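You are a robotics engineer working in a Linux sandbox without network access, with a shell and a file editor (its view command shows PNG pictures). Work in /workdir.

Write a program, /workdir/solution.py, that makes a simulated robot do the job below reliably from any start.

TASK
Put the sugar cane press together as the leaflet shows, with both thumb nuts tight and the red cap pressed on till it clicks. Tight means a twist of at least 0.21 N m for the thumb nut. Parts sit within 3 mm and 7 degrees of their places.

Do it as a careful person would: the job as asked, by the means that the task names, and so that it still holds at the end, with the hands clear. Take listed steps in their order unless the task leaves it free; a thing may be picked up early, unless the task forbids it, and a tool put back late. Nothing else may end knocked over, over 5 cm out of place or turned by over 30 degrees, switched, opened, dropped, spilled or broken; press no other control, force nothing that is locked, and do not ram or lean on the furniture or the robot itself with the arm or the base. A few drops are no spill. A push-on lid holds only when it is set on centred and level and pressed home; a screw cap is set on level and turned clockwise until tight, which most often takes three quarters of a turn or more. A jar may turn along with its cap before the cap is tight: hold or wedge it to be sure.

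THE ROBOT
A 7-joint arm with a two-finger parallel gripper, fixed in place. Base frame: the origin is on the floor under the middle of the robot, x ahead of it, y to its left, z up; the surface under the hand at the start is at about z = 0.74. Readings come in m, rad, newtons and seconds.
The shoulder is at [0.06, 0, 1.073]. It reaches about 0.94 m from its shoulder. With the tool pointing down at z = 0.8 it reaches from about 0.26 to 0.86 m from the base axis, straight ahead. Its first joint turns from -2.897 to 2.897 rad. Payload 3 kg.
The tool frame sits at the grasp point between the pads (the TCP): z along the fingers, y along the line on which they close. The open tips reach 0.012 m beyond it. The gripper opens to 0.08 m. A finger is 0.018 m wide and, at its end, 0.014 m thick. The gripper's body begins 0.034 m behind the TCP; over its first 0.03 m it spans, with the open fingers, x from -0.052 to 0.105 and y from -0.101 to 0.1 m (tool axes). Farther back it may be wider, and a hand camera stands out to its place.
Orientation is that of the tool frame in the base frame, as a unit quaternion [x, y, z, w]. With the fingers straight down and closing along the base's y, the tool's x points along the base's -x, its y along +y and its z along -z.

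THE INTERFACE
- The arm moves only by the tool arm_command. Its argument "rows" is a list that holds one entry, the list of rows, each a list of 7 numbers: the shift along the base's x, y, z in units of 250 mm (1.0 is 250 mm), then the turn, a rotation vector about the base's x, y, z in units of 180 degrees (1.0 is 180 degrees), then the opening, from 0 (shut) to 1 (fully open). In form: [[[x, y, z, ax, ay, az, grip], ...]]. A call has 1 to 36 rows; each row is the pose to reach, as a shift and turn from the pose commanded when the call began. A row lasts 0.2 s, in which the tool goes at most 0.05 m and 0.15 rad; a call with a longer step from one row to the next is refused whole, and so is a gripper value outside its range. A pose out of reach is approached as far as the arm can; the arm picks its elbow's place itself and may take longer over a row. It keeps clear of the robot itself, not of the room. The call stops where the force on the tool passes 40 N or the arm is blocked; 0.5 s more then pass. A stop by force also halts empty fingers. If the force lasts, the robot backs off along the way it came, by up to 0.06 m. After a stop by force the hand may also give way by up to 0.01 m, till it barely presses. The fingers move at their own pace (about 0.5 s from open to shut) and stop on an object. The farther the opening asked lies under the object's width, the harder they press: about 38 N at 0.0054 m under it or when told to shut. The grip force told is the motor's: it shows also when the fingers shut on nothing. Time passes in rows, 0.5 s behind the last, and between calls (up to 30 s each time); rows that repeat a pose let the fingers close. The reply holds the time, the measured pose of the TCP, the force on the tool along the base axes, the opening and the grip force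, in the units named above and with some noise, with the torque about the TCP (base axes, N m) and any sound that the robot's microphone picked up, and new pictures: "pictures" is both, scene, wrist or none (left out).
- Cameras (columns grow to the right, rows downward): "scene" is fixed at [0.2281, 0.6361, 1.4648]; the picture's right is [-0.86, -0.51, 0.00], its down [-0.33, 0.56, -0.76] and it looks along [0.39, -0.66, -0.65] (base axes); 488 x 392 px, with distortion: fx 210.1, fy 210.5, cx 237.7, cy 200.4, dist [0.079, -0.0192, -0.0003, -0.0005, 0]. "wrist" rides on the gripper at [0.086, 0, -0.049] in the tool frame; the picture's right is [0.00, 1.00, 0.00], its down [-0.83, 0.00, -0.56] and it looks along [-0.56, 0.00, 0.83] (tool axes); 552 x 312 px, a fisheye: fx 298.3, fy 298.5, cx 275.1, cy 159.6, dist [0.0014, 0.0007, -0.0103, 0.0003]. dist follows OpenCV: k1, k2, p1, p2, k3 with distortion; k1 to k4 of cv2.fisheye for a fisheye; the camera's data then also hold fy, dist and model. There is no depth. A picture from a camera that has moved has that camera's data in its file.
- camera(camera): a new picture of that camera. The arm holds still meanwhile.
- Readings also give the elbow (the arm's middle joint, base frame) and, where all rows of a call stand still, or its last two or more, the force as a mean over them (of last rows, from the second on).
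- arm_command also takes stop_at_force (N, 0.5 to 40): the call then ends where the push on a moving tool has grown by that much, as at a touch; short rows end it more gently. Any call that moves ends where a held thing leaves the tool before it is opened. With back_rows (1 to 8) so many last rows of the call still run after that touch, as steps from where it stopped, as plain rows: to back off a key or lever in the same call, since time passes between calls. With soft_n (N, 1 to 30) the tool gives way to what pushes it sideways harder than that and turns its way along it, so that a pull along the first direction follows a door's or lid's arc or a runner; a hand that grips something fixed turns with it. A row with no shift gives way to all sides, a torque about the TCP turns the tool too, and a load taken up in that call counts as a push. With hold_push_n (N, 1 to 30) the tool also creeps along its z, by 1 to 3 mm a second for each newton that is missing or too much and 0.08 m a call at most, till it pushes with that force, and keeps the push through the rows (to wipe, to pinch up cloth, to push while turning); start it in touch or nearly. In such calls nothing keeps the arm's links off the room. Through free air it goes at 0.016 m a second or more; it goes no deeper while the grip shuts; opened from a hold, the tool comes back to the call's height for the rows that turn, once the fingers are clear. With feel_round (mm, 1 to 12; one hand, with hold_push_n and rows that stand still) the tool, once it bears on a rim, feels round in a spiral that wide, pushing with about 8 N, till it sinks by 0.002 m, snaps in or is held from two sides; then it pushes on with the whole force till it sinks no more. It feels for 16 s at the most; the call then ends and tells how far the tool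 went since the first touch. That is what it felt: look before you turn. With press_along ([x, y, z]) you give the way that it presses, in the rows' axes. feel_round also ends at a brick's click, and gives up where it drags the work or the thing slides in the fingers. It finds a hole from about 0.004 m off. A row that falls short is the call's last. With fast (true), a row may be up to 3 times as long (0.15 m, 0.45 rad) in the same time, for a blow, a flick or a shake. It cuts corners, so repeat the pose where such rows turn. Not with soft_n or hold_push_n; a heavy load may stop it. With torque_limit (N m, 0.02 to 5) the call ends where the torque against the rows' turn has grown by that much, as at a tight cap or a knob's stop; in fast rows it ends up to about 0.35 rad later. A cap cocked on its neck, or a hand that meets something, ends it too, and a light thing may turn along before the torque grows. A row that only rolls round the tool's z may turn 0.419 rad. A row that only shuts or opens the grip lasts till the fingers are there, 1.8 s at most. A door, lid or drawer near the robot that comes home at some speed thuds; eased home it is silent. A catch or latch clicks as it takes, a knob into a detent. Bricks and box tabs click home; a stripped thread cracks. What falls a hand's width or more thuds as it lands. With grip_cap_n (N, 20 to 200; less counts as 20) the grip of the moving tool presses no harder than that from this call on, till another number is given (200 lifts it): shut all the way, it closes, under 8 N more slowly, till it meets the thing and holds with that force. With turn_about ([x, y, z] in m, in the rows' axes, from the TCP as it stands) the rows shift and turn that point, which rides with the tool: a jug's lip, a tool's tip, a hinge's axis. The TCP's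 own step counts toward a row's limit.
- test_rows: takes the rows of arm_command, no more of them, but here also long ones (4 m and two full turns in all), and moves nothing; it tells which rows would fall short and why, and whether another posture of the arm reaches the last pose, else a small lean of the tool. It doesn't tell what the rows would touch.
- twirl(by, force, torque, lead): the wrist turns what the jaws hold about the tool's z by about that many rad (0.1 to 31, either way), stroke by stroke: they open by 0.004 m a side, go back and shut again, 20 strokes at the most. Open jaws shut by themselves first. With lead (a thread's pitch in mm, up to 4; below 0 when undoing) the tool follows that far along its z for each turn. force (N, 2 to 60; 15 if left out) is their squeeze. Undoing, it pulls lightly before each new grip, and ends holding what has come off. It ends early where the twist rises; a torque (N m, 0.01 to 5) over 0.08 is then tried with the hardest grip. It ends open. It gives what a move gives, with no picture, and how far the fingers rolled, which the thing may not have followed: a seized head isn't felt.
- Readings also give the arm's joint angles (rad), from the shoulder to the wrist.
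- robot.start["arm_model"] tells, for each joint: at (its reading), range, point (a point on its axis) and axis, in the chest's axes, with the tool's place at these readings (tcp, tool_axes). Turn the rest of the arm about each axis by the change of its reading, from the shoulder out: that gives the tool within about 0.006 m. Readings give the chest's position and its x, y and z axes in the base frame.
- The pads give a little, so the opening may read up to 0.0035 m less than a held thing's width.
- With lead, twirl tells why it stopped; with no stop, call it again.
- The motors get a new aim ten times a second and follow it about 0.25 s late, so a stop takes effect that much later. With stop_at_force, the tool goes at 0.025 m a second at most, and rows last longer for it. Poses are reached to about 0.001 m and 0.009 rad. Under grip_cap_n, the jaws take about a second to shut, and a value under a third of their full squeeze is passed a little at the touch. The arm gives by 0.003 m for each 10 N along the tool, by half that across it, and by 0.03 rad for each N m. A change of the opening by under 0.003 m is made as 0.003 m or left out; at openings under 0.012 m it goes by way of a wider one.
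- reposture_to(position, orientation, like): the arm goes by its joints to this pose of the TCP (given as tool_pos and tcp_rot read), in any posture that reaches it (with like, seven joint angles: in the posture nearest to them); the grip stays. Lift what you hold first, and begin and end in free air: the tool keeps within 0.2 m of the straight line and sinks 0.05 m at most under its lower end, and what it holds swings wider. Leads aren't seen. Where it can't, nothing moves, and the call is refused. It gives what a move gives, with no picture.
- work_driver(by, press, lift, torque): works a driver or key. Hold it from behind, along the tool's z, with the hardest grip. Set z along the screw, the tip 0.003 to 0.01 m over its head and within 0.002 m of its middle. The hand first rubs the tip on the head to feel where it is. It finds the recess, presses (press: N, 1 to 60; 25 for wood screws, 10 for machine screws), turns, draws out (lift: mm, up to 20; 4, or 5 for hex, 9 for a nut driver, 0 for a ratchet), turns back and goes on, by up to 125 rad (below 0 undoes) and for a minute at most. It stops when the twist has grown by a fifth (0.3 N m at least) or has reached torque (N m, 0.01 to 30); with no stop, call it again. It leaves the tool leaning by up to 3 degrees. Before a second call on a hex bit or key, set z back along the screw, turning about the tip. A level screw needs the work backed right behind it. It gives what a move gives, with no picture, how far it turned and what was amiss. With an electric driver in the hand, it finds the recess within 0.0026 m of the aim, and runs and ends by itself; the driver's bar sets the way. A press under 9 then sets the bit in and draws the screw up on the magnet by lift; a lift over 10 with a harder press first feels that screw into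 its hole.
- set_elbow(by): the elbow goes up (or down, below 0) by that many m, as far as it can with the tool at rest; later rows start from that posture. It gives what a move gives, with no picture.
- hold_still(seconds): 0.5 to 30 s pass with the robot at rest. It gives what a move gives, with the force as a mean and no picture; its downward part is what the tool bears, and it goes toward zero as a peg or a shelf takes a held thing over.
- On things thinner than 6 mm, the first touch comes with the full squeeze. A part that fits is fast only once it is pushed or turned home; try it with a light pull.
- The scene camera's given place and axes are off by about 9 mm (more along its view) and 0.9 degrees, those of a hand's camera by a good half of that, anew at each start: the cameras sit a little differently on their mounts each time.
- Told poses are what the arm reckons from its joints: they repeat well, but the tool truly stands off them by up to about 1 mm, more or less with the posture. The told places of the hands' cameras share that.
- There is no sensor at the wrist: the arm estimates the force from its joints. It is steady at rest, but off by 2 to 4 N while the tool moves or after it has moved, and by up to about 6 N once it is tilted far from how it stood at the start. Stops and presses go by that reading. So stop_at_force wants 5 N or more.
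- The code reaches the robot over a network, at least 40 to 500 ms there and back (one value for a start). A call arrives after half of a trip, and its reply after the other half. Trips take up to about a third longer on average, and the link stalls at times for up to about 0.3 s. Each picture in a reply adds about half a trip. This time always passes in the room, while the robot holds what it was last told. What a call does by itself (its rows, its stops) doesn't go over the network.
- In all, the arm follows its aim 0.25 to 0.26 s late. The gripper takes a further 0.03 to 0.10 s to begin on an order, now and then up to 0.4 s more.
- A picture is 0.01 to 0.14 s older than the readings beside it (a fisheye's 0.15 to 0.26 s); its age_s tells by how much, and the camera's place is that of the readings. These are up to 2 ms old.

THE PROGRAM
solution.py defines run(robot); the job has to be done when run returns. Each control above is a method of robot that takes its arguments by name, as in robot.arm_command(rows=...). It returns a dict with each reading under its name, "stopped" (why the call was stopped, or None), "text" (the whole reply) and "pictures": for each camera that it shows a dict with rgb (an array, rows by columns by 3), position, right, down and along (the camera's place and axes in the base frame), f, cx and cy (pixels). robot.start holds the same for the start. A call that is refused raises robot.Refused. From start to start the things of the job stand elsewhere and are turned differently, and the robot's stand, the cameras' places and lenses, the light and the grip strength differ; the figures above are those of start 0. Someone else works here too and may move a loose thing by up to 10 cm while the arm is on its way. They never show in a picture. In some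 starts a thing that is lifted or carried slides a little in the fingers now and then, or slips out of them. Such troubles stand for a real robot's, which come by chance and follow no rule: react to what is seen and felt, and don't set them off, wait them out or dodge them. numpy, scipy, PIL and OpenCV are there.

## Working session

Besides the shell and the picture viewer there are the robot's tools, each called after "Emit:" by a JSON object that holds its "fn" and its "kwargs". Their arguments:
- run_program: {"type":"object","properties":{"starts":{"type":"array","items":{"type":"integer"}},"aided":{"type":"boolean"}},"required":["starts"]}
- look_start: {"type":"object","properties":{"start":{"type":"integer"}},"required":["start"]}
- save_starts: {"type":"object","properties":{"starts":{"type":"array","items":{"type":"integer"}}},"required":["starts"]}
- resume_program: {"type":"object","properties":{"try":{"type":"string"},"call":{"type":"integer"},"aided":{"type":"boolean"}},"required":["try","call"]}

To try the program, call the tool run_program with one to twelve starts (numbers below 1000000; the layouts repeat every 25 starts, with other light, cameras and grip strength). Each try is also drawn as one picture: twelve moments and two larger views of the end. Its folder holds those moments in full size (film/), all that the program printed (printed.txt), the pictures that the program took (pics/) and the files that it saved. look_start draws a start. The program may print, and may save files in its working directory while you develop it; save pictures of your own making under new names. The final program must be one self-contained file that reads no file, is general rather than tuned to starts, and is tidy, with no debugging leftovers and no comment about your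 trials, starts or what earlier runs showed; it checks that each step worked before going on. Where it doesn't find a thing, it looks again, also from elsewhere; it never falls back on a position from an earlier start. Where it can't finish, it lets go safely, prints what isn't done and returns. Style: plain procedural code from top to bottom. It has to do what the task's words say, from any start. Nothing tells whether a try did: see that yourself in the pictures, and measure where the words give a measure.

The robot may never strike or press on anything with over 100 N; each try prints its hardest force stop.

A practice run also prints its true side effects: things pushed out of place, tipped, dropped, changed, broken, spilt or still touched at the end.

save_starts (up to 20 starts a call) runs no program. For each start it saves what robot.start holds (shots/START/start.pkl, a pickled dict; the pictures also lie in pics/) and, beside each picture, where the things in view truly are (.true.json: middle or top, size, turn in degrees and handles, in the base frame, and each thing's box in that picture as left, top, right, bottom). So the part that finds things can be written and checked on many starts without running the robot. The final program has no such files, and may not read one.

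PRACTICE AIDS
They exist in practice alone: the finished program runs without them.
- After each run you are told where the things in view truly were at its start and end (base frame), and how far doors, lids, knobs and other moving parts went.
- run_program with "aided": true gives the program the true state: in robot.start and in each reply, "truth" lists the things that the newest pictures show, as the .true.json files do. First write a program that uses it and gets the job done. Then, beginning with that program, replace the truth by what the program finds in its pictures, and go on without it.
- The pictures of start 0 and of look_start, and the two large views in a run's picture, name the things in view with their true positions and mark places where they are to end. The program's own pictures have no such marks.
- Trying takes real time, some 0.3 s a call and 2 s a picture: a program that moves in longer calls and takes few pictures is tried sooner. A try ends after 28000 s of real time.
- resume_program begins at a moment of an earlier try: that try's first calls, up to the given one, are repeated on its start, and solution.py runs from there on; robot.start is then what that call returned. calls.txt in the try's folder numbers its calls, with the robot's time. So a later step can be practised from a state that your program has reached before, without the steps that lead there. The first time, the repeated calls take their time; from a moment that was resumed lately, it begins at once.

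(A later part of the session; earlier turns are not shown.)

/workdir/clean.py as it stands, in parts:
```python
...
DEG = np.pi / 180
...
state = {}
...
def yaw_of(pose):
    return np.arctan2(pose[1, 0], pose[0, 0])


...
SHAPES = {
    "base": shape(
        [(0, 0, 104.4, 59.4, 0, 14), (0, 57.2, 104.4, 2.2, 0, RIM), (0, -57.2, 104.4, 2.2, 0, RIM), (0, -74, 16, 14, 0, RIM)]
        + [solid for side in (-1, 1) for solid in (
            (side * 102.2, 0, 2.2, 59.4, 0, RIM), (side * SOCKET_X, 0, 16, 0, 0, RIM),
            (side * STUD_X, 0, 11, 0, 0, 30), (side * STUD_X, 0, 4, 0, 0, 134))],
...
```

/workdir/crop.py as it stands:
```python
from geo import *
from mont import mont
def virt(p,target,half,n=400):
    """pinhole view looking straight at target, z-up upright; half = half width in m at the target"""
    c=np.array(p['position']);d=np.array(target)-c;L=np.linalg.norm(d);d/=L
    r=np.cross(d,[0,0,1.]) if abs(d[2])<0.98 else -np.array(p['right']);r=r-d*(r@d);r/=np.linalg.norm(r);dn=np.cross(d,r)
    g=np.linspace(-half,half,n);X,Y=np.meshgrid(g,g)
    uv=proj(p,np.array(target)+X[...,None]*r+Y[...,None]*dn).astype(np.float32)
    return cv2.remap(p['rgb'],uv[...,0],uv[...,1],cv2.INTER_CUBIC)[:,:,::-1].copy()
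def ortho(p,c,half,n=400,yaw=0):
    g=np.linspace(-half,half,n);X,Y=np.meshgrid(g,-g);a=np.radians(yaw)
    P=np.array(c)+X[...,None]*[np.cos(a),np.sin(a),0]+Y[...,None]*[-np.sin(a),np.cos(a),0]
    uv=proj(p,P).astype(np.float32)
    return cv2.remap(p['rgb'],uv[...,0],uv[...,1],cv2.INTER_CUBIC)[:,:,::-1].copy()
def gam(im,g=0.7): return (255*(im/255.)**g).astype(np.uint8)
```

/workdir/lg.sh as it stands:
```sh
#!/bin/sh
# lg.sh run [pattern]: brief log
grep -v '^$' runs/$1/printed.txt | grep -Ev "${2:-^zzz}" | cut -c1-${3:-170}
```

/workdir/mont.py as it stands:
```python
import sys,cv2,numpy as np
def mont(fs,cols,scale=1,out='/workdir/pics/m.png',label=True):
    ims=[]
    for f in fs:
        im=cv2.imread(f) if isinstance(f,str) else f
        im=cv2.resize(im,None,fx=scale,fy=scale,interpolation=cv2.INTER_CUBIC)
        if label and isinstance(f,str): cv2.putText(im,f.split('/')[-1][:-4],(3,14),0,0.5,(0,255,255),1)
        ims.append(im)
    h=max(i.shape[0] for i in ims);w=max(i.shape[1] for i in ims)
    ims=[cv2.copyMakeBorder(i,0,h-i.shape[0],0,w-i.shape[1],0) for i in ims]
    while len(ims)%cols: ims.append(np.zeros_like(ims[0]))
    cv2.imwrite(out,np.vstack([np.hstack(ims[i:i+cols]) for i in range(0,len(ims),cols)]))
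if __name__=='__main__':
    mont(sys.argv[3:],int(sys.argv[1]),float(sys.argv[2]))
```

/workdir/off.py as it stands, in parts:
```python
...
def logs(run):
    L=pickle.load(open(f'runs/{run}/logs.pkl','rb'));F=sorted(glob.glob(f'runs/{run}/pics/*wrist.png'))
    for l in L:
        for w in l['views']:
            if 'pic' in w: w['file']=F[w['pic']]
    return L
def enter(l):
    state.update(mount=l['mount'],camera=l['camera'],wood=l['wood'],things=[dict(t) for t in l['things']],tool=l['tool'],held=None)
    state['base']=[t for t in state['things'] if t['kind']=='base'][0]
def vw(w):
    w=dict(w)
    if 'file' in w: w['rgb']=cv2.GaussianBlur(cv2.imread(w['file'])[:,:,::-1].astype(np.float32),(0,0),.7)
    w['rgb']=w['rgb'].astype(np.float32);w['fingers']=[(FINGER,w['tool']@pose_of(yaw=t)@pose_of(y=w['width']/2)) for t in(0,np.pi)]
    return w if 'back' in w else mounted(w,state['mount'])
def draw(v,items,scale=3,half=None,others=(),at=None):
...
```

Emit:
{"fn": "run_program", "kwargs": {"starts": [0,24], "aided": true}}

```text
start 0: the program ran to its end; ended at 438 s after 180 calls; force stops 0; side effects: none; picture: runs/039_start0/film.png
truly, at the start (base frame, m): cane press base middle [0.635, -0.002, 0.807], turned -85.0 degrees; brass bush middle [0.574, 0.178, 0.75], turned 131.0 degrees; short roller middle [0.811, 0.319, 0.761], turned 112.0 degrees; spacer sleeve middle [0.515, 0.196, 0.776], turned 125.0 degrees; gear wheel middle [0.471, -0.23, 0.752], turned 119.0 degrees; brass bush middle [0.499, 0.314, 0.75], turned 110.0 degrees; drive roller middle [0.716, 0.438, 0.811], turned -159.0 degrees; spacer sleeve middle [0.547, 0.354, 0.776], turned -108.0 degrees; gear wheel middle [0.766, -0.23, 0.752], turned 83.0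 degrees; top plate middle [0.668, -0.238, 0.746], turned -79.0 degrees; crank middle [0.782, -0.074, 0.771], turned -134.0 degrees; thumb nut middle [0.483, -0.079, 0.747], turned 144.0 degrees; thumb nut middle [0.526, -0.372, 0.747], turned 39.0 degrees; spindle cap middle [0.727, -0.413, 0.748], turned 29.0 degrees
truly, at the end (base frame, m): cane press base middle [0.635, -0.002, 0.807], turned -85.0 degrees; brass bush middle [0.574, 0.178, 0.75], turned 131.0 degrees; short roller middle [0.536, 0.558, 0.761], turned 62.0 degrees; spacer sleeve middle [0.515, 0.196, 0.776], turned 125.0 degrees; gear wheel middle [0.471, -0.23, 0.752], turned 119.0 degrees; brass bush middle [0.499, 0.314, 0.75], turned 110.0 degrees; drive roller middle [0.716, 0.438, 0.811], turned -159.0 degrees; spacer sleeve middle [0.547, 0.354, 0.776], turned -108.0 degrees; gear wheel middle [0.766, -0.23, 0.752], turned 83.0 degrees; top plate middle [0.668, -0.238, 0.746], turned -79.0 degrees; crank middle [0.782, -0.074, 0.771], turned -134.0 degrees; thumb nut middle [0.483, -0.079, 0.747], turned 144.0 degrees; roller holder middle [0.716, 0.244, 0.753], turned -67.0 degrees
not where it was
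18 305 stock base cpu 4 missing [] short roller 0.63 [530.8 542.4  22.2] up 0.00 yaw 124
19 315 located short roller 0.60/0.59 d [0.2 1.1] 1 up 0.0
20 324 located short roller 0.56/0.54 d [-0.6 -0.1] 0 up 0.0
21 335 gripped short roller w 7.9 lean 50 0.62 F 38 at [69.2  0.1 86.2]
RESULT rolled to 7.9 7.9
22 349 located short roller 0.50/0.49 d [2.4 0.7] 1 up 0.0
23 358 located short roller 0.49/0.39 d [0.3 1.5] -1 up 0.0
24 367 gripped short roller w 7.9 lean 50 0.55 F 38 at [69.5  0.2 85.6]
RESULT rolled to 7.9 7.9
25 382 located short roller 0.56/0.65 d [4.7 3. ] 1 up 0.0
26 390 located short roller 0.52/0.41 d [-0.9  0.4] -0 up 0.0
27 400 gripped short roller w 7.9 lean 50 0.60 F 38 at [69.   0.7 86.9]
RESULT rolled to 7.9 7.7
28 415 located short roller 0.50/0.49 d [ 3.6 -0.2] -1 up 0.0
29 423 located short roller 0.49/0.38 d [0.7 3.1] 2 up 0.0
30 431 gripped short roller w 7.9 lean 50 0.61 F 38 at [69.7 -0.2 86.3]
RESULT rolled to 7.9 7.9
END 438 cpu 98
real 475

start 24: the program ran to its end; ended at 412 s after 196 calls; force stops 0; side effects: none; picture: runs/039_start24/film.png
truly, at the start (base frame, m): cane press base middle [0.672, 0.001, 0.807], turned -33.0 degrees; brass bush middle [0.578, 0.174, 0.75], turned -126.0 degrees; short roller middle [0.45, 0.244, 0.798], turned 138.0 degrees; spacer sleeve middle [0.493, 0.171, 0.776], turned 38.0 degrees; gear wheel middle [0.477, -0.226, 0.752], turned 49.0 degrees; brass bush middle [0.452, 0.377, 0.75], turned 101.0 degrees; drive roller middle [0.642, 0.204, 0.761], turned 99.0 degrees; spacer sleeve middle [0.437, 0.041, 0.776], turned 45.0 degrees; gear wheel middle [0.666, -0.332, 0.752], turned -49.0 degrees; top plate middle [0.575, -0.255, 0.746], turned -90.0 degrees;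 crank middle [0.739, -0.213, 0.771], turned 68.0 degrees; thumb nut middle [0.761, -0.363, 0.747], turned 144.0 degrees; thumb nut middle [0.69, -0.456, 0.747], turned 164.0 degrees; spindle cap middle [0.871, -0.248, 0.748], turned -63.0 degrees
truly, at the end (base frame, m): cane press base middle [0.672, 0.001, 0.807], turned -33.0 degrees; brass bush middle [0.578, 0.174, 0.75], turned -126.0 degrees; short roller middle [0.45, 0.244, 0.798], turned 138.0 degrees; spacer sleeve middle [0.493, 0.171, 0.776], turned 38.0 degrees; gear wheel middle [0.477, -0.226, 0.752], turned 49.0 degrees; brass bush middle [0.452, 0.377, 0.75], turned 101.0 degrees; drive roller middle [0.603, 0.458, 0.761], turned 0.0 degrees; spacer sleeve middle [0.437, 0.041, 0.776], turned 45.0 degrees; gear wheel middle [0.666, -0.332, 0.752], turned -49.0 degrees; top plate middle [0.575, -0.255, 0.746], turned -90.0 degrees; crank middle [0.739, -0.213, 0.771], turned 68.0 degrees; thumb nut middle [0.761, -0.363, 0.747], turned 144.0 degrees; thumb nut middle [0.69, -0.456, 0.747], turned 164.0 degrees; spindle cap middle [0.871, -0.248, 0.748], turned -63.0 degrees; roller holder middle [0.762, 0.239, 0.753], turned -80.0 degrees
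0.60/0.60 d [ 0.8 93.5] -0 up -0.0
19 302 located drive roller 0.59/0.56 d [-0.  0.] 0 up -0.0
20 310 gripped drive roller w 7.9 lean 35 0.48 F 40 at [93.1  0.  69. ]
RESULT rolled to 7.9 7.9
21 323 located drive roller 0.41/0.63 d [5.2 1. ] -1 up -0.0
22 332 located drive roller 0.57/0.49 d [-0.8 -0.7] 1 up -0.0
23 344 gripped drive roller w 7.9 lean -0 0.58 F 41 at [-113.9    0.4    4.3]
24 347 held drive roller 0.58 d [0. 0. 0.] rot [0. 0. 0.]   UNCLEAR
25 353 set down drive roller [602.3 475.2  22.2] up 0.00 yaw -0 tilt 90 lean -0
26 356 located drive roller 0.39/0.55 d [4.9 1.1] -1 up 0.0
27 365 located drive roller 0.47/0.48 d [1.2 0.1] 0 up 0.0
28 374 gripped drive roller w 7.9 lean 35 0.48 F 41 at [93.5  0.7 69.1]
RESULT rolled to 7.9 7.9
29 389 located drive roller 0.61/0.61 d [2.1 0.5] 0 up 0.0
30 397 located drive roller 0.53/0.55 d [-0.   0.2] 0 up 0.0
31 405 gripped drive roller w 7.9 lean 35 0.46 F 41 at [92.4 -0.2 68.7]
RESULT rolled to 7.9 7.9
END 412 cpu 114
real 481
```

```bash
cd /workdir && for s in 0 24; do ./lg.sh 039_start$s 'joints|base base' 130 | sed -n '2,34p'; done; python3 - <<'E'
from off import *
L=logs('039_start0')
for l in (L[0],L[-1]):
    print([(np.round(t['pose'][:2,3]*1000),round(yaw_of(t['pose'])/DEG)) for t in l['things'] if t['kind']=='holder'])
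E
```

```text
2 104 located short roller 0.59/0.58 d [87.3 36.6] -0 up -0.0
3 110 located short roller 0.58/0.56 d [-87.3 -35.5] 0 up 0.0
  forget short roller [800.7 315.6  22.2] up 0.00 yaw 23 w 79.9
Setback: the short roller is not where it was
4 126 stock base cpu 4 missing [] short roller 0.71 [801.1 315.2  22.2] up 0.00 yaw 23
5 133 located short roller 0.63/0.63 d [-0.  -0.2] 0 up 0.0
6 139 located short roller 0.60/0.56 d [-0.3  0.2] -0 up 0.0
7 150 gripped short roller w 42.5 lean -10 0.38 F 38 at [49.4  0.6 -5.2]
8 161 held short roller 0.46 d [-0.1  0.1  0.5] rot [-0.   0.7  0. ]  
9 166 set down short roller [531.3 541.3  22.2] up -0.00 yaw -5 tilt 90 lean -10
10 172 located short roller 0.57/0.57 d [ 4.4 -2.4] -1 up -0.0
11 181 located short roller 0.51/0.52 d [-5.8  3.7] 1 up -0.0
  forget short roller [530.  542.8  22.2] up -0.00 yaw -5 w 79.4
Setback: the short roller is not where it was
12 205 stock base cpu 4 missing [] short roller 0.62 [531.  542.4  22.2] up 0.00 yaw 158
13 215 located short roller 0.54/0.53 d [ 4.9 -2.5] 0 up 0.0
14 225 located short roller 0.56/0.58 d [-5.5  3.5] 0 up 0.0
  forget short roller [530.  542.8  22.2] up 0.00 yaw 153 w 79.4
Setback: the short roller is not where it was
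15 250 stock base cpu 16 missing [] short roller 0.58 [530.9 542.   22.2] up 0.00 yaw 150
16 272 located short roller 0.57/0.57 d [ 4.7 -3. ] -1 up 0.0
17 281 located short roller 0.56/0.56 d [-5.6  3.7] 0 up 0.0
  forget short roller [530.  542.8  22.2] up 0.00 yaw 144 w 79.4
Setback: the short roller is not where it was
18 305 stock base cpu 4 missing [] short roller 0.63 [530.8 542.4  22.2] up 0.00 yaw 124
19 315 located short roller 0.60/0.59 d [0.2 1.1] 1 up 0.0
20 324 located short roller 0.56/0.54 d [-0.6 -0.1] 0 up 0.0
21 335 gripped short roller w 7.9 lean 50 0.62 F 38 at [69.2  0.1 86.2]
RESULT rolled to 7.9 7.9
22 349 located short roller 0.50/0.49 d [2.4 0.7] 1 up 0.0
23 358 located short roller 0.49/0.39 d [0.3 1.5] -1 up 0.0
24 367 gripped short roller w 7.9 lean 50 0.55 F 38 at [69.5  0.2 85.6]
RESULT rolled to 7.9 7.9
2 102 located drive roller 0.70/0.70 d [-0.6  0.6] 1 up 0.0
3 109 located drive roller 0.68/0.63 d [ 0.  -0.1] -0 up 0.0
4 119 gripped drive roller w 42.5 lean 0 0.62 F 41 at [-50.1   0.4   3.6]
5 124 held drive roller 0.60 d [-0.3 -0.   0.1] rot [ 0.  -0.1  0. ]  
6 130 set down drive roller [622.3 435.   22.2] up -0.00 yaw 162 tilt 90 lean 0
7 133 located drive roller 0.59/0.59 d [0.9 1.2] -0 up -0.0
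8 142 located drive roller 0.52/0.48 d [ 1.1 -0.2] 0 up -0.0
9 150 gripped drive roller w 7.9 lean 35 0.58 F 42 at [93.1  0.3 69.7]
RESULT rolled to 7.9 7.9
10 164 located drive roller 0.63/0.64 d [5.1 0.9] -1 up -0.0
11 172 located drive roller 0.54/0.42 d [0.4 0.2] -0 up -0.0
12 183 gripped drive roller w 7.9 lean 35 0.56 F 41 at [93.9 -0.2 68.1]
RESULT rolled to 7.9 10.8
  corners 10.8 10.8
13 200 located drive roller 0.56/0.56 d [0.8 0.4] -0 up -0.0
14 210 located drive roller 0.43/0.36 d [ 0.5 -0.3] 0 up -0.0
  corners 10.8 10.8
  corners 10.8 7.9
15 230 gripped drive roller w 7.9 lean 35 0.44 F 41 at [94.  -0.2 67.9]
RESULT rolled to 7.9 7.9
16 245 located drive roller 0.45/0.44 d [ -6.9 -90.9] -0 up 0.0
  forget drive roller [616.7 443.6  23.1] up 0.00 yaw -53 w 80.1
Setback: the drive roller does not show clearly where it was
17 262 stock base cpu 25 missing [] drive roller 0.45 [617.1 444.   22.2] up 0.00 yaw 90
18 293 located drive roller 0.60/0.60 d [ 0.8 93.5] -0 up -0.0
19 302 located drive roller 0.59/0.56 d [-0.  0.] 0 up -0.0
20 310 gripped drive roller w 7.9 lean 35 0.48 F 40 at [93.1  0.  69. ]
RESULT rolled to 7.9 7.9
21 323 located drive roller 0.41/0.63 d [5.2 1. ] -1 up -0.0
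22 332 located drive roller 0.57/0.49 d [-0.8 -0.7] 1 up -0.0
23 344 gripped drive roller w 7.9 lean -0 0.58 F 41 at [-113.9    0.4    4.3]
24 347 held drive roller 0.58 d [0. 0. 0.] rot [0. 0. 0.]   UNCLEAR
25 353 set down drive roller [602.3 475.2  22.2] up 0.00 yaw -0 tilt 90 lean -0
[(array([715., 243.]), 113)]
[(array([715., 243.]), 113)]
```

```bash
cd /workdir && cat > t27.py <<'E'
from off import *
ims=[]
for run,n in (('039_start0',2),('039_start24',16),('039_start24',17)):
    L=logs(run);l=[x for x in L if x['n']==n][0];enter(l)
    t=l['thing'] if 'roller' in l['kind'] else [t for t in state['things'] if t['kind']=='drive roller'][0]
    for w in l['views']:
        ims.append(draw(vw(w),[(SHAPES[t['kind']],t['pose'])],1))
mont(ims,3,1)
E
python3 t27.py
```

```text
(no output)
```

View /workdir/pics/m.png

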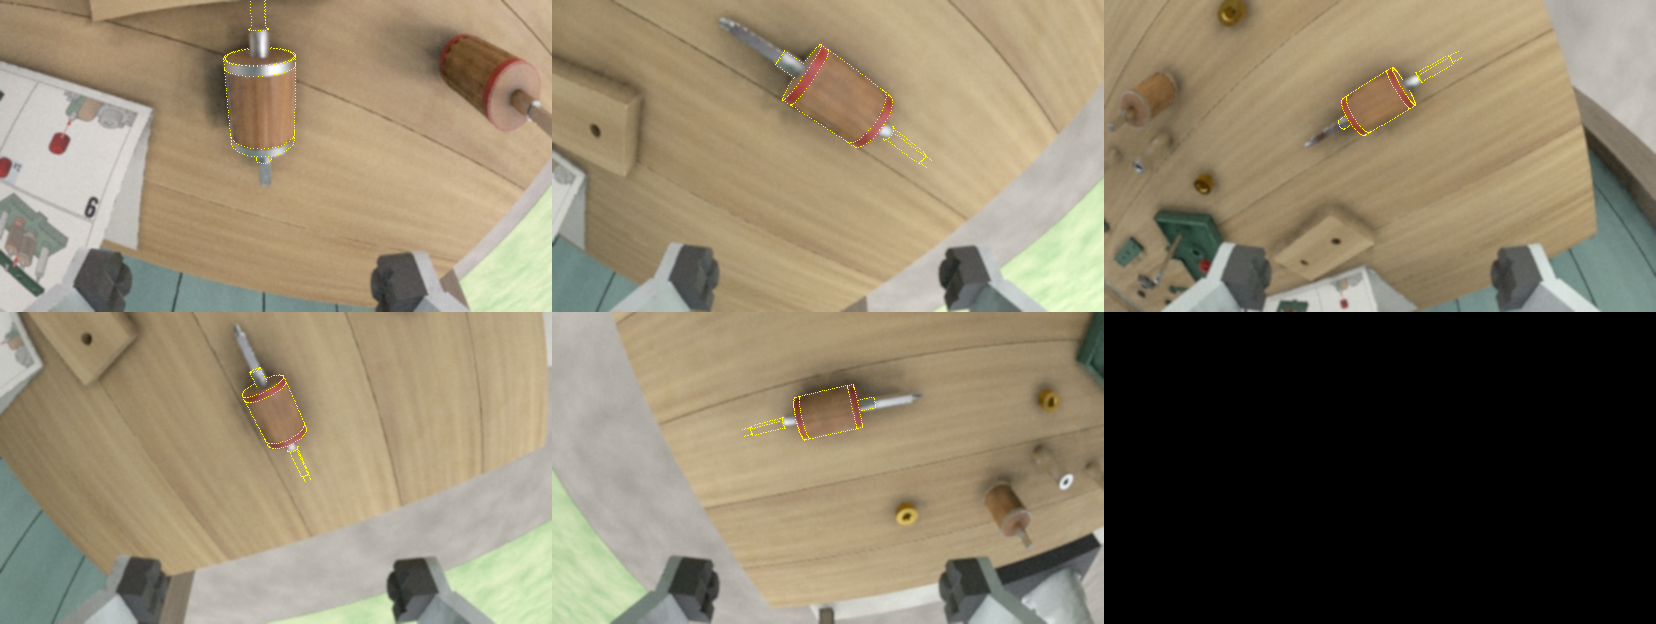

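```bash
cd /workdir && wc -l src/*.py && cat dev.sh build.sh && cat src/a_head.py src/b_shapes.py
```

```text
   67 src/a_head.py
  190 src/b_shapes.py
  200 src/c_views.py
  289 src/d_find.py
  266 src/e_motion.py
  158 src/f_survey.py
  346 src/g_handle.py
  230 src/h_build.py
 1746 total
#!/bin/sh
cd /workdir; cat src/[a-z]_*.py > clean.py; cat clean.py dbg.py ${1:-exp.py} > solution.py; python3 -c "import solution"
#!/bin/sh
cd /workdir; cat src/[a-z]_*.py > solution.py
"""Assembles the sugar cane press as its leaflet shows.

The hand camera is calibrated on the press base, the bench is surveyed, and each part is
then looked at closely, picked up, measured in the hand and set in its place by touch.
Lengths are in metres unless a table says millimetres; a pose is a 4 x 4 matrix.
"""
from contextlib import suppress
from itertools import islice, product

import cv2
import numpy as np
from scipy.optimize import least_squares
from scipy.spatial.transform import Rotation

MM = 0.001
DEG = np.pi / 180
TABLE = 0.74
UP = np.array([0.0, 0.0, 1.0])

state = {}


# ---------------------------------------------------------------- poses

def pose_of(x=0.0, y=0.0, z=0.0, yaw=0.0):
    c, s = np.cos(yaw), np.sin(yaw)
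    return np.array([[c, -s, 0, x], [s, c, 0, y], [0, 0, 1, z], [0, 0, 0, 1.0]])


def turned(vector):
    pose = np.eye(4)
    pose[:3, :3] = Rotation.from_rotvec(vector).as_matrix()
    return pose


def shifted(pose, by):
    return pose_of(*by) @ pose


def inverse(pose):
    return np.linalg.inv(pose)


def carry(pose, points):
    return np.asarray(points) @ pose[:3, :3].T + pose[:3, 3]


def yaw_of(pose):
    return np.arctan2(pose[1, 0], pose[0, 0])


def azimuth(point):
    return np.arctan2(point[1], point[0])


def wrap(angle, period=2 * np.pi):
    return (angle + period / 2) % period - period / 2


def gap(a, b):
    """Level distance between two poses."""
    return np.linalg.norm(a[:2, 3] - b[:2, 3])


def turn_between(a, b):
    return Rotation.from_matrix(b[:3, :3] @ a[:3, :3].T).as_rotvec()


# ---------------------------------------------------------------- shapes (millimetres)
# A solid is (x, y, half x, half y, bottom, top); a half y of 0 makes it round.
# An edge is an array of points with their directions. Each part stands on its origin.

def ring(radius, z, x=0.0):
    a = np.linspace(0, 2 * np.pi, int(np.clip(radius * 4, 20, 60)), endpoint=False)
    return np.c_[x + radius * np.cos(a), radius * np.sin(a), z + 0 * a, -np.sin(a), np.cos(a), 0 * a]


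def line(a, b, step=3.0):
    a, b = np.array(a, float), np.array(b, float)
    length = np.linalg.norm(b - a)
    count = max(2, int(length / step))
    along = (np.arange(count)[:, None] + 1) / (count + 1)
    return np.c_[a + (b - a) * along, np.tile((b - a) / length, (count, 1))]


def frame(half_x, half_y, z, step=3.0):
    corners = [(half_x, half_y, z), (-half_x, half_y, z), (-half_x, -half_y, z), (half_x, -half_y, z)]
    return np.vstack([line(corners[i - 1], corners[i], step) for i in range(4)])


def posts(half_x, half_y, bottom, top, step=2.0):
    return np.vstack([line((i * half_x, j * half_y, bottom), (i * half_x, j * half_y, top), step)
                      for i in (-1, 1) for j in (-1, 1)])


def teeth(z):
    flanks = [line((20.5, side * 2.7, z), (27.3, side * 1.5, z), 1.3) for side in (-1, 1)]
    flanks = np.vstack(flanks + [line((27.5, -1.2, z), (27.5, 1.2, z))])
    turns = [pose_of(yaw=30 * k * DEG) for k in range(12)]
    return np.vstack([np.c_[carry(t, flanks[:, :3]), carry(t, flanks[:, 3:])] for t in turns])


def skin_of(solids):
    """Points all over the solids' sides and tops."""
    points = []
    for x, y, half_x, half_y, bottom, top in solids:
        step = 6 if half_x < 150 else 15
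        rim = frame(half_x, half_y, 0, step)[:, :3] if half_y else ring(half_x, 0)[:, :3]
        points += [rim + (x, y, z) for z in np.linspace(top, bottom, int((top - bottom) / step) + 2)]
        points += [rim * scale + (x, y, top) for scale in (0.3, 0.65)]
    return np.vstack(points)


def shape(solids, edges=(), outlined=()):
    """Outlined lists the round solids whose sides give edges to fit."""
    solids = np.array([solid for solid in solids if solid[5] > solid[4]], float)
    x, y, half_x, half_y, bottom, top = solids.T
    half_y = np.where(half_y > 0, half_y, half_x)
    boxes = np.c_[x - half_x, y - half_y, bottom, x + half_x, y + half_y, top] * MM
    middle = np.average(boxes[:, :3] + boxes[:, 3:], axis=0, weights=half_x * half_y * (top - bottom)) / 2
    return {"solids": solids * MM, "outlined": solids[list(outlined)] * MM, "skin": skin_of(solids) * MM,
            "edges": np.vstack([np.zeros((0, 6)), *edges]) * [MM, MM, MM, 1, 1, 1],
            "boxes": boxes, "middle": middle}


def square_spindle(top):
    return [posts(4, 4, 95, top - 1), frame(4, 4, top, 0.8)]


def roller_shape(square_top, top):
    solids = [(0, 0, 5.5, 0, 0, 17), (0, 0, 22.2, 0, 17, 77), (0, 0, 6, 0, 77, 94),
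              (0, 0, 4, 4, 94, square_top), (0, 0, 3.6, 0, square_top, top)]
    edges = [ring(22.2, z) for z in (17, 23, 71, 77)] + [ring(21.1, 77), ring(6, 94), ring(5.5, 0)]
    return shape(solids, edges + square_spindle(square_top), (0, 1, 4) if top > square_top else (0, 1))


SOCKET_X, STUD_X = 24, 80
RIM = 26
SHAPES = {
    "base": shape(
        [(0, 0, 104.4, 59.4, 0, 14), (0, 57.2, 104.4, 2.2, 0, RIM), (0, -57.2, 104.4, 2.2, 0, RIM), (0, -74, 16, 14, 0, RIM)]
        + [solid for side in (-1, 1) for solid in (
            (side * 102.2, 0, 2.2, 59.4, 0, RIM), (side * SOCKET_X, 0, 16, 0, 0, RIM),
            (side * STUD_X, 0, 11, 0, 0, 30), (side * STUD_X, 0, 4, 0, 0, 134))],
        [edge[(np.abs(edge[:, 0]) > 19) | (edge[:, 1] > 0)]
         for edge in (frame(104.4, 59.4, RIM, 4), frame(100.1, 55.1, RIM, 4))]
        + [ring(radius, z, side * x) for side in (-1, 1)
           for radius, z, x in ((16.1, RIM, SOCKET_X), (9.3, RIM, SOCKET_X), (11.1, 30, STUD_X))]),
    "bush": shape([(0, 0, 9, 0, 0, 9), (0, 0, 14, 0, 9, 21)],
                  [ring(14, 21), ring(14, 9), ring(7.3, 21), ring(8.5, 0), ring(5.8, 0)], [1]),
    "short roller": roller_shape(116, 116),
    "drive roller": roller_shape(130, 142),
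    "sleeve": shape([(0, 0, 11, 0, 0, 72)], [ring(radius, z) for radius in (11, 5.5) for z in (0, 72)], [0]),
    "plate": shape([(0, 0, 97, 20, 0, 12)],
                   [frame(97, 20, 12), frame(97, 20, 0)]
                   + [ring(radius, 12, side * x) for side in (-1, 1)
                      for radius, x in ((6.4, SOCKET_X), (4.8, STUD_X))]),
    "nut": shape([(0, 0, 9, 0, 0, 5), (0, 0, 14.3, 0, 5, 15)],
                 [ring(14, 15), ring(4.1, 15), ring(14.3, 5), ring(9, 0), ring(4.1, 0)], [1]),
    "gear": shape([(0, 0, 27, 0, 0, 12), (0, 0, 12, 0, 12, 24)],
                  [teeth(12), teeth(0), ring(12, 24), frame(4.4, 4.4, 24, 0.8), frame(4.4, 4.4, 0, 0.8)], [1]),
    "crank": shape([(0, 0, 12, 0, 0, 14), (45, 0, 45, 8, 0, 7), (84, 0, 8, 0, 7, 25), (84, 0, 10.5, 0, 25, 61)],
                   [ring(12, 14), ring(12, 0), frame(4.4, 4.4, 14, 0.8), ring(8, 7, 84)]
                   + [line((13, y, z), (78, y, z)) for y in (-8, 8) for z in (0, 7)], [0]),
    "cap": shape([(0, 0, 10.8, 0, 0, 16)], [ring(10.8, 0), ring(10.3, 16.2), ring(4, 0)], [0]),
    "holder": shape([(0, 0, 75, 40, 0, 26)],
                    [frame(75, 40, 26), frame(75, 40, 0)] + [ring(6, 26, x) for x in (-40, 40)]),
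    "leaflet": shape([(0, 6.5 * k, 212, 89 - 6.5 * k, 19 * k - 17, 19 * k + 2) for k in range(14)],
                     [line((-212, -89, 3), (212, -89, 3), 6)]
                     + [line((x, -89, 3), (x, 86, 264), 6) for x in (-212, 212)]),
}
SQUARES = {kind: shape(SHAPES[kind]["solids"] / MM, edges) for kind, edges in (
    ("short roller", square_spindle(116)), ("drive roller", square_spindle(130)), ("gear", [frame(4.4, 4.4, 24, 0.5)]))}
FINGER = shape([(0, 7, 9.5, 7, -8, 12), (0, 13, 11, 13, -42, -8)])


def blocked(solids, points, eye, shrink):
    """Which of the points the solids hide from the eye, all in the solids' frame."""
    way = eye - points + 1e-12
    hidden = np.zeros(len(points), bool)
    for x, y, half_x, half_y, bottom, top in solids:
        offset = points - (x, y, (bottom + top) / 2)
        half = np.array([half_x, half_y or half_x, (top - bottom) / 2]) - shrink
        a, b = (-half - offset) / way, (half - offset) / way
        enter, leave = np.minimum(a, b).max(1), np.maximum(a, b).min(1)
        if not half_y:
            square = (way[:, :2] ** 2).sum(1)
            middle = -(way[:, :2] * offset[:, :2]).sum(1) / square
            spread = middle ** 2 - ((offset[:, :2] ** 2).sum(1) - half[0] ** 2) / square
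            root = np.sqrt(np.maximum(spread, 0))
            enter, leave = np.maximum(enter, middle - root), np.minimum(leave, middle + root)
        hidden |= (leave > np.maximum(enter, 0)) & (enter < 1) & (half[2] > 0)
    return hidden


def edges_seen(form, pose, eye, others):
    """The shape's edges, in its own frame, that the eye sees past it and the other things."""
    local = carry(inverse(pose), eye)
    edges = [form["edges"]]
    for x, y, radius, _, bottom, top in form["outlined"]:
        to_eye = local[:2] - (x, y)
        spread = np.arccos(min(1.0, radius / np.linalg.norm(to_eye)))
        for angle in azimuth(to_eye) + np.array([-spread, spread]):
            foot = (x + radius * np.cos(angle), y + radius * np.sin(angle))
            edges.append(line((*foot, bottom), (*foot, top), 2 * MM))
    edges = np.vstack(edges)
    edges = edges[~blocked(form["solids"], edges[:, :3], local, 0.35 * MM)]
    for other, where in others:
        back = inverse(where)
        edges = edges[~blocked(other["solids"], carry(back @ pose, edges[:, :3]), carry(back, eye), -0.7 * MM)]
    return edges



def points_of(thing):
    return carry(thing["pose"], SHAPES[thing["kind"]]["skin"])


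def middle_of(thing):
    return carry(thing["pose"], SHAPES[thing["kind"]]["middle"])


def upright(thing):
    return thing["pose"][2, 2] > 0.98


def lean_of(pose):
    """How many degrees a thing in this pose is tipped over."""
    return np.arccos(np.clip(pose[2, 2], -1, 1)) / DEG


def tipped(thing):
    return abs(thing["pose"][2, 2]) < 0.98


def end_for_end(thing):
    middle = SHAPES[thing["kind"]]["middle"]
    return thing["pose"] @ pose_of(*middle) @ turned((0, np.pi, 0)) @ pose_of(*-middle)


def resting(kind, tilt, place):
    """The pose of a thing that rests at the place, tipped over by that many degrees; the crank tips round its arm."""
    if not tilt:
        return place
    axis = np.array((1, 0, 0) if kind == "crank" else (0, 1, 0))
    pose = turned(axis * tilt * DEG) @ pose_of(*-SHAPES[kind]["middle"])
    return place @ shifted(pose, -UP * carry(pose, SHAPES[kind]["skin"])[:, 2].min())


def inside(thing, points, shrink):
    """Which of the points lie that deep in the thing."""
    local, found = carry(inverse(thing["pose"]), points), np.zeros(len(points), bool)
    for x, y, half_x, half_y, bottom, top in SHAPES[thing["kind"]]["solids"]:
        off = np.abs(local - (x, y, (bottom + top) / 2))
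        side = np.minimum(half_x - off[:, 0], half_y - off[:, 1]) if half_y else half_x - np.hypot(*off[:, :2].T)
        found |= np.minimum(side, (top - bottom) / 2 - off[:, 2]) > shrink
    return found
```

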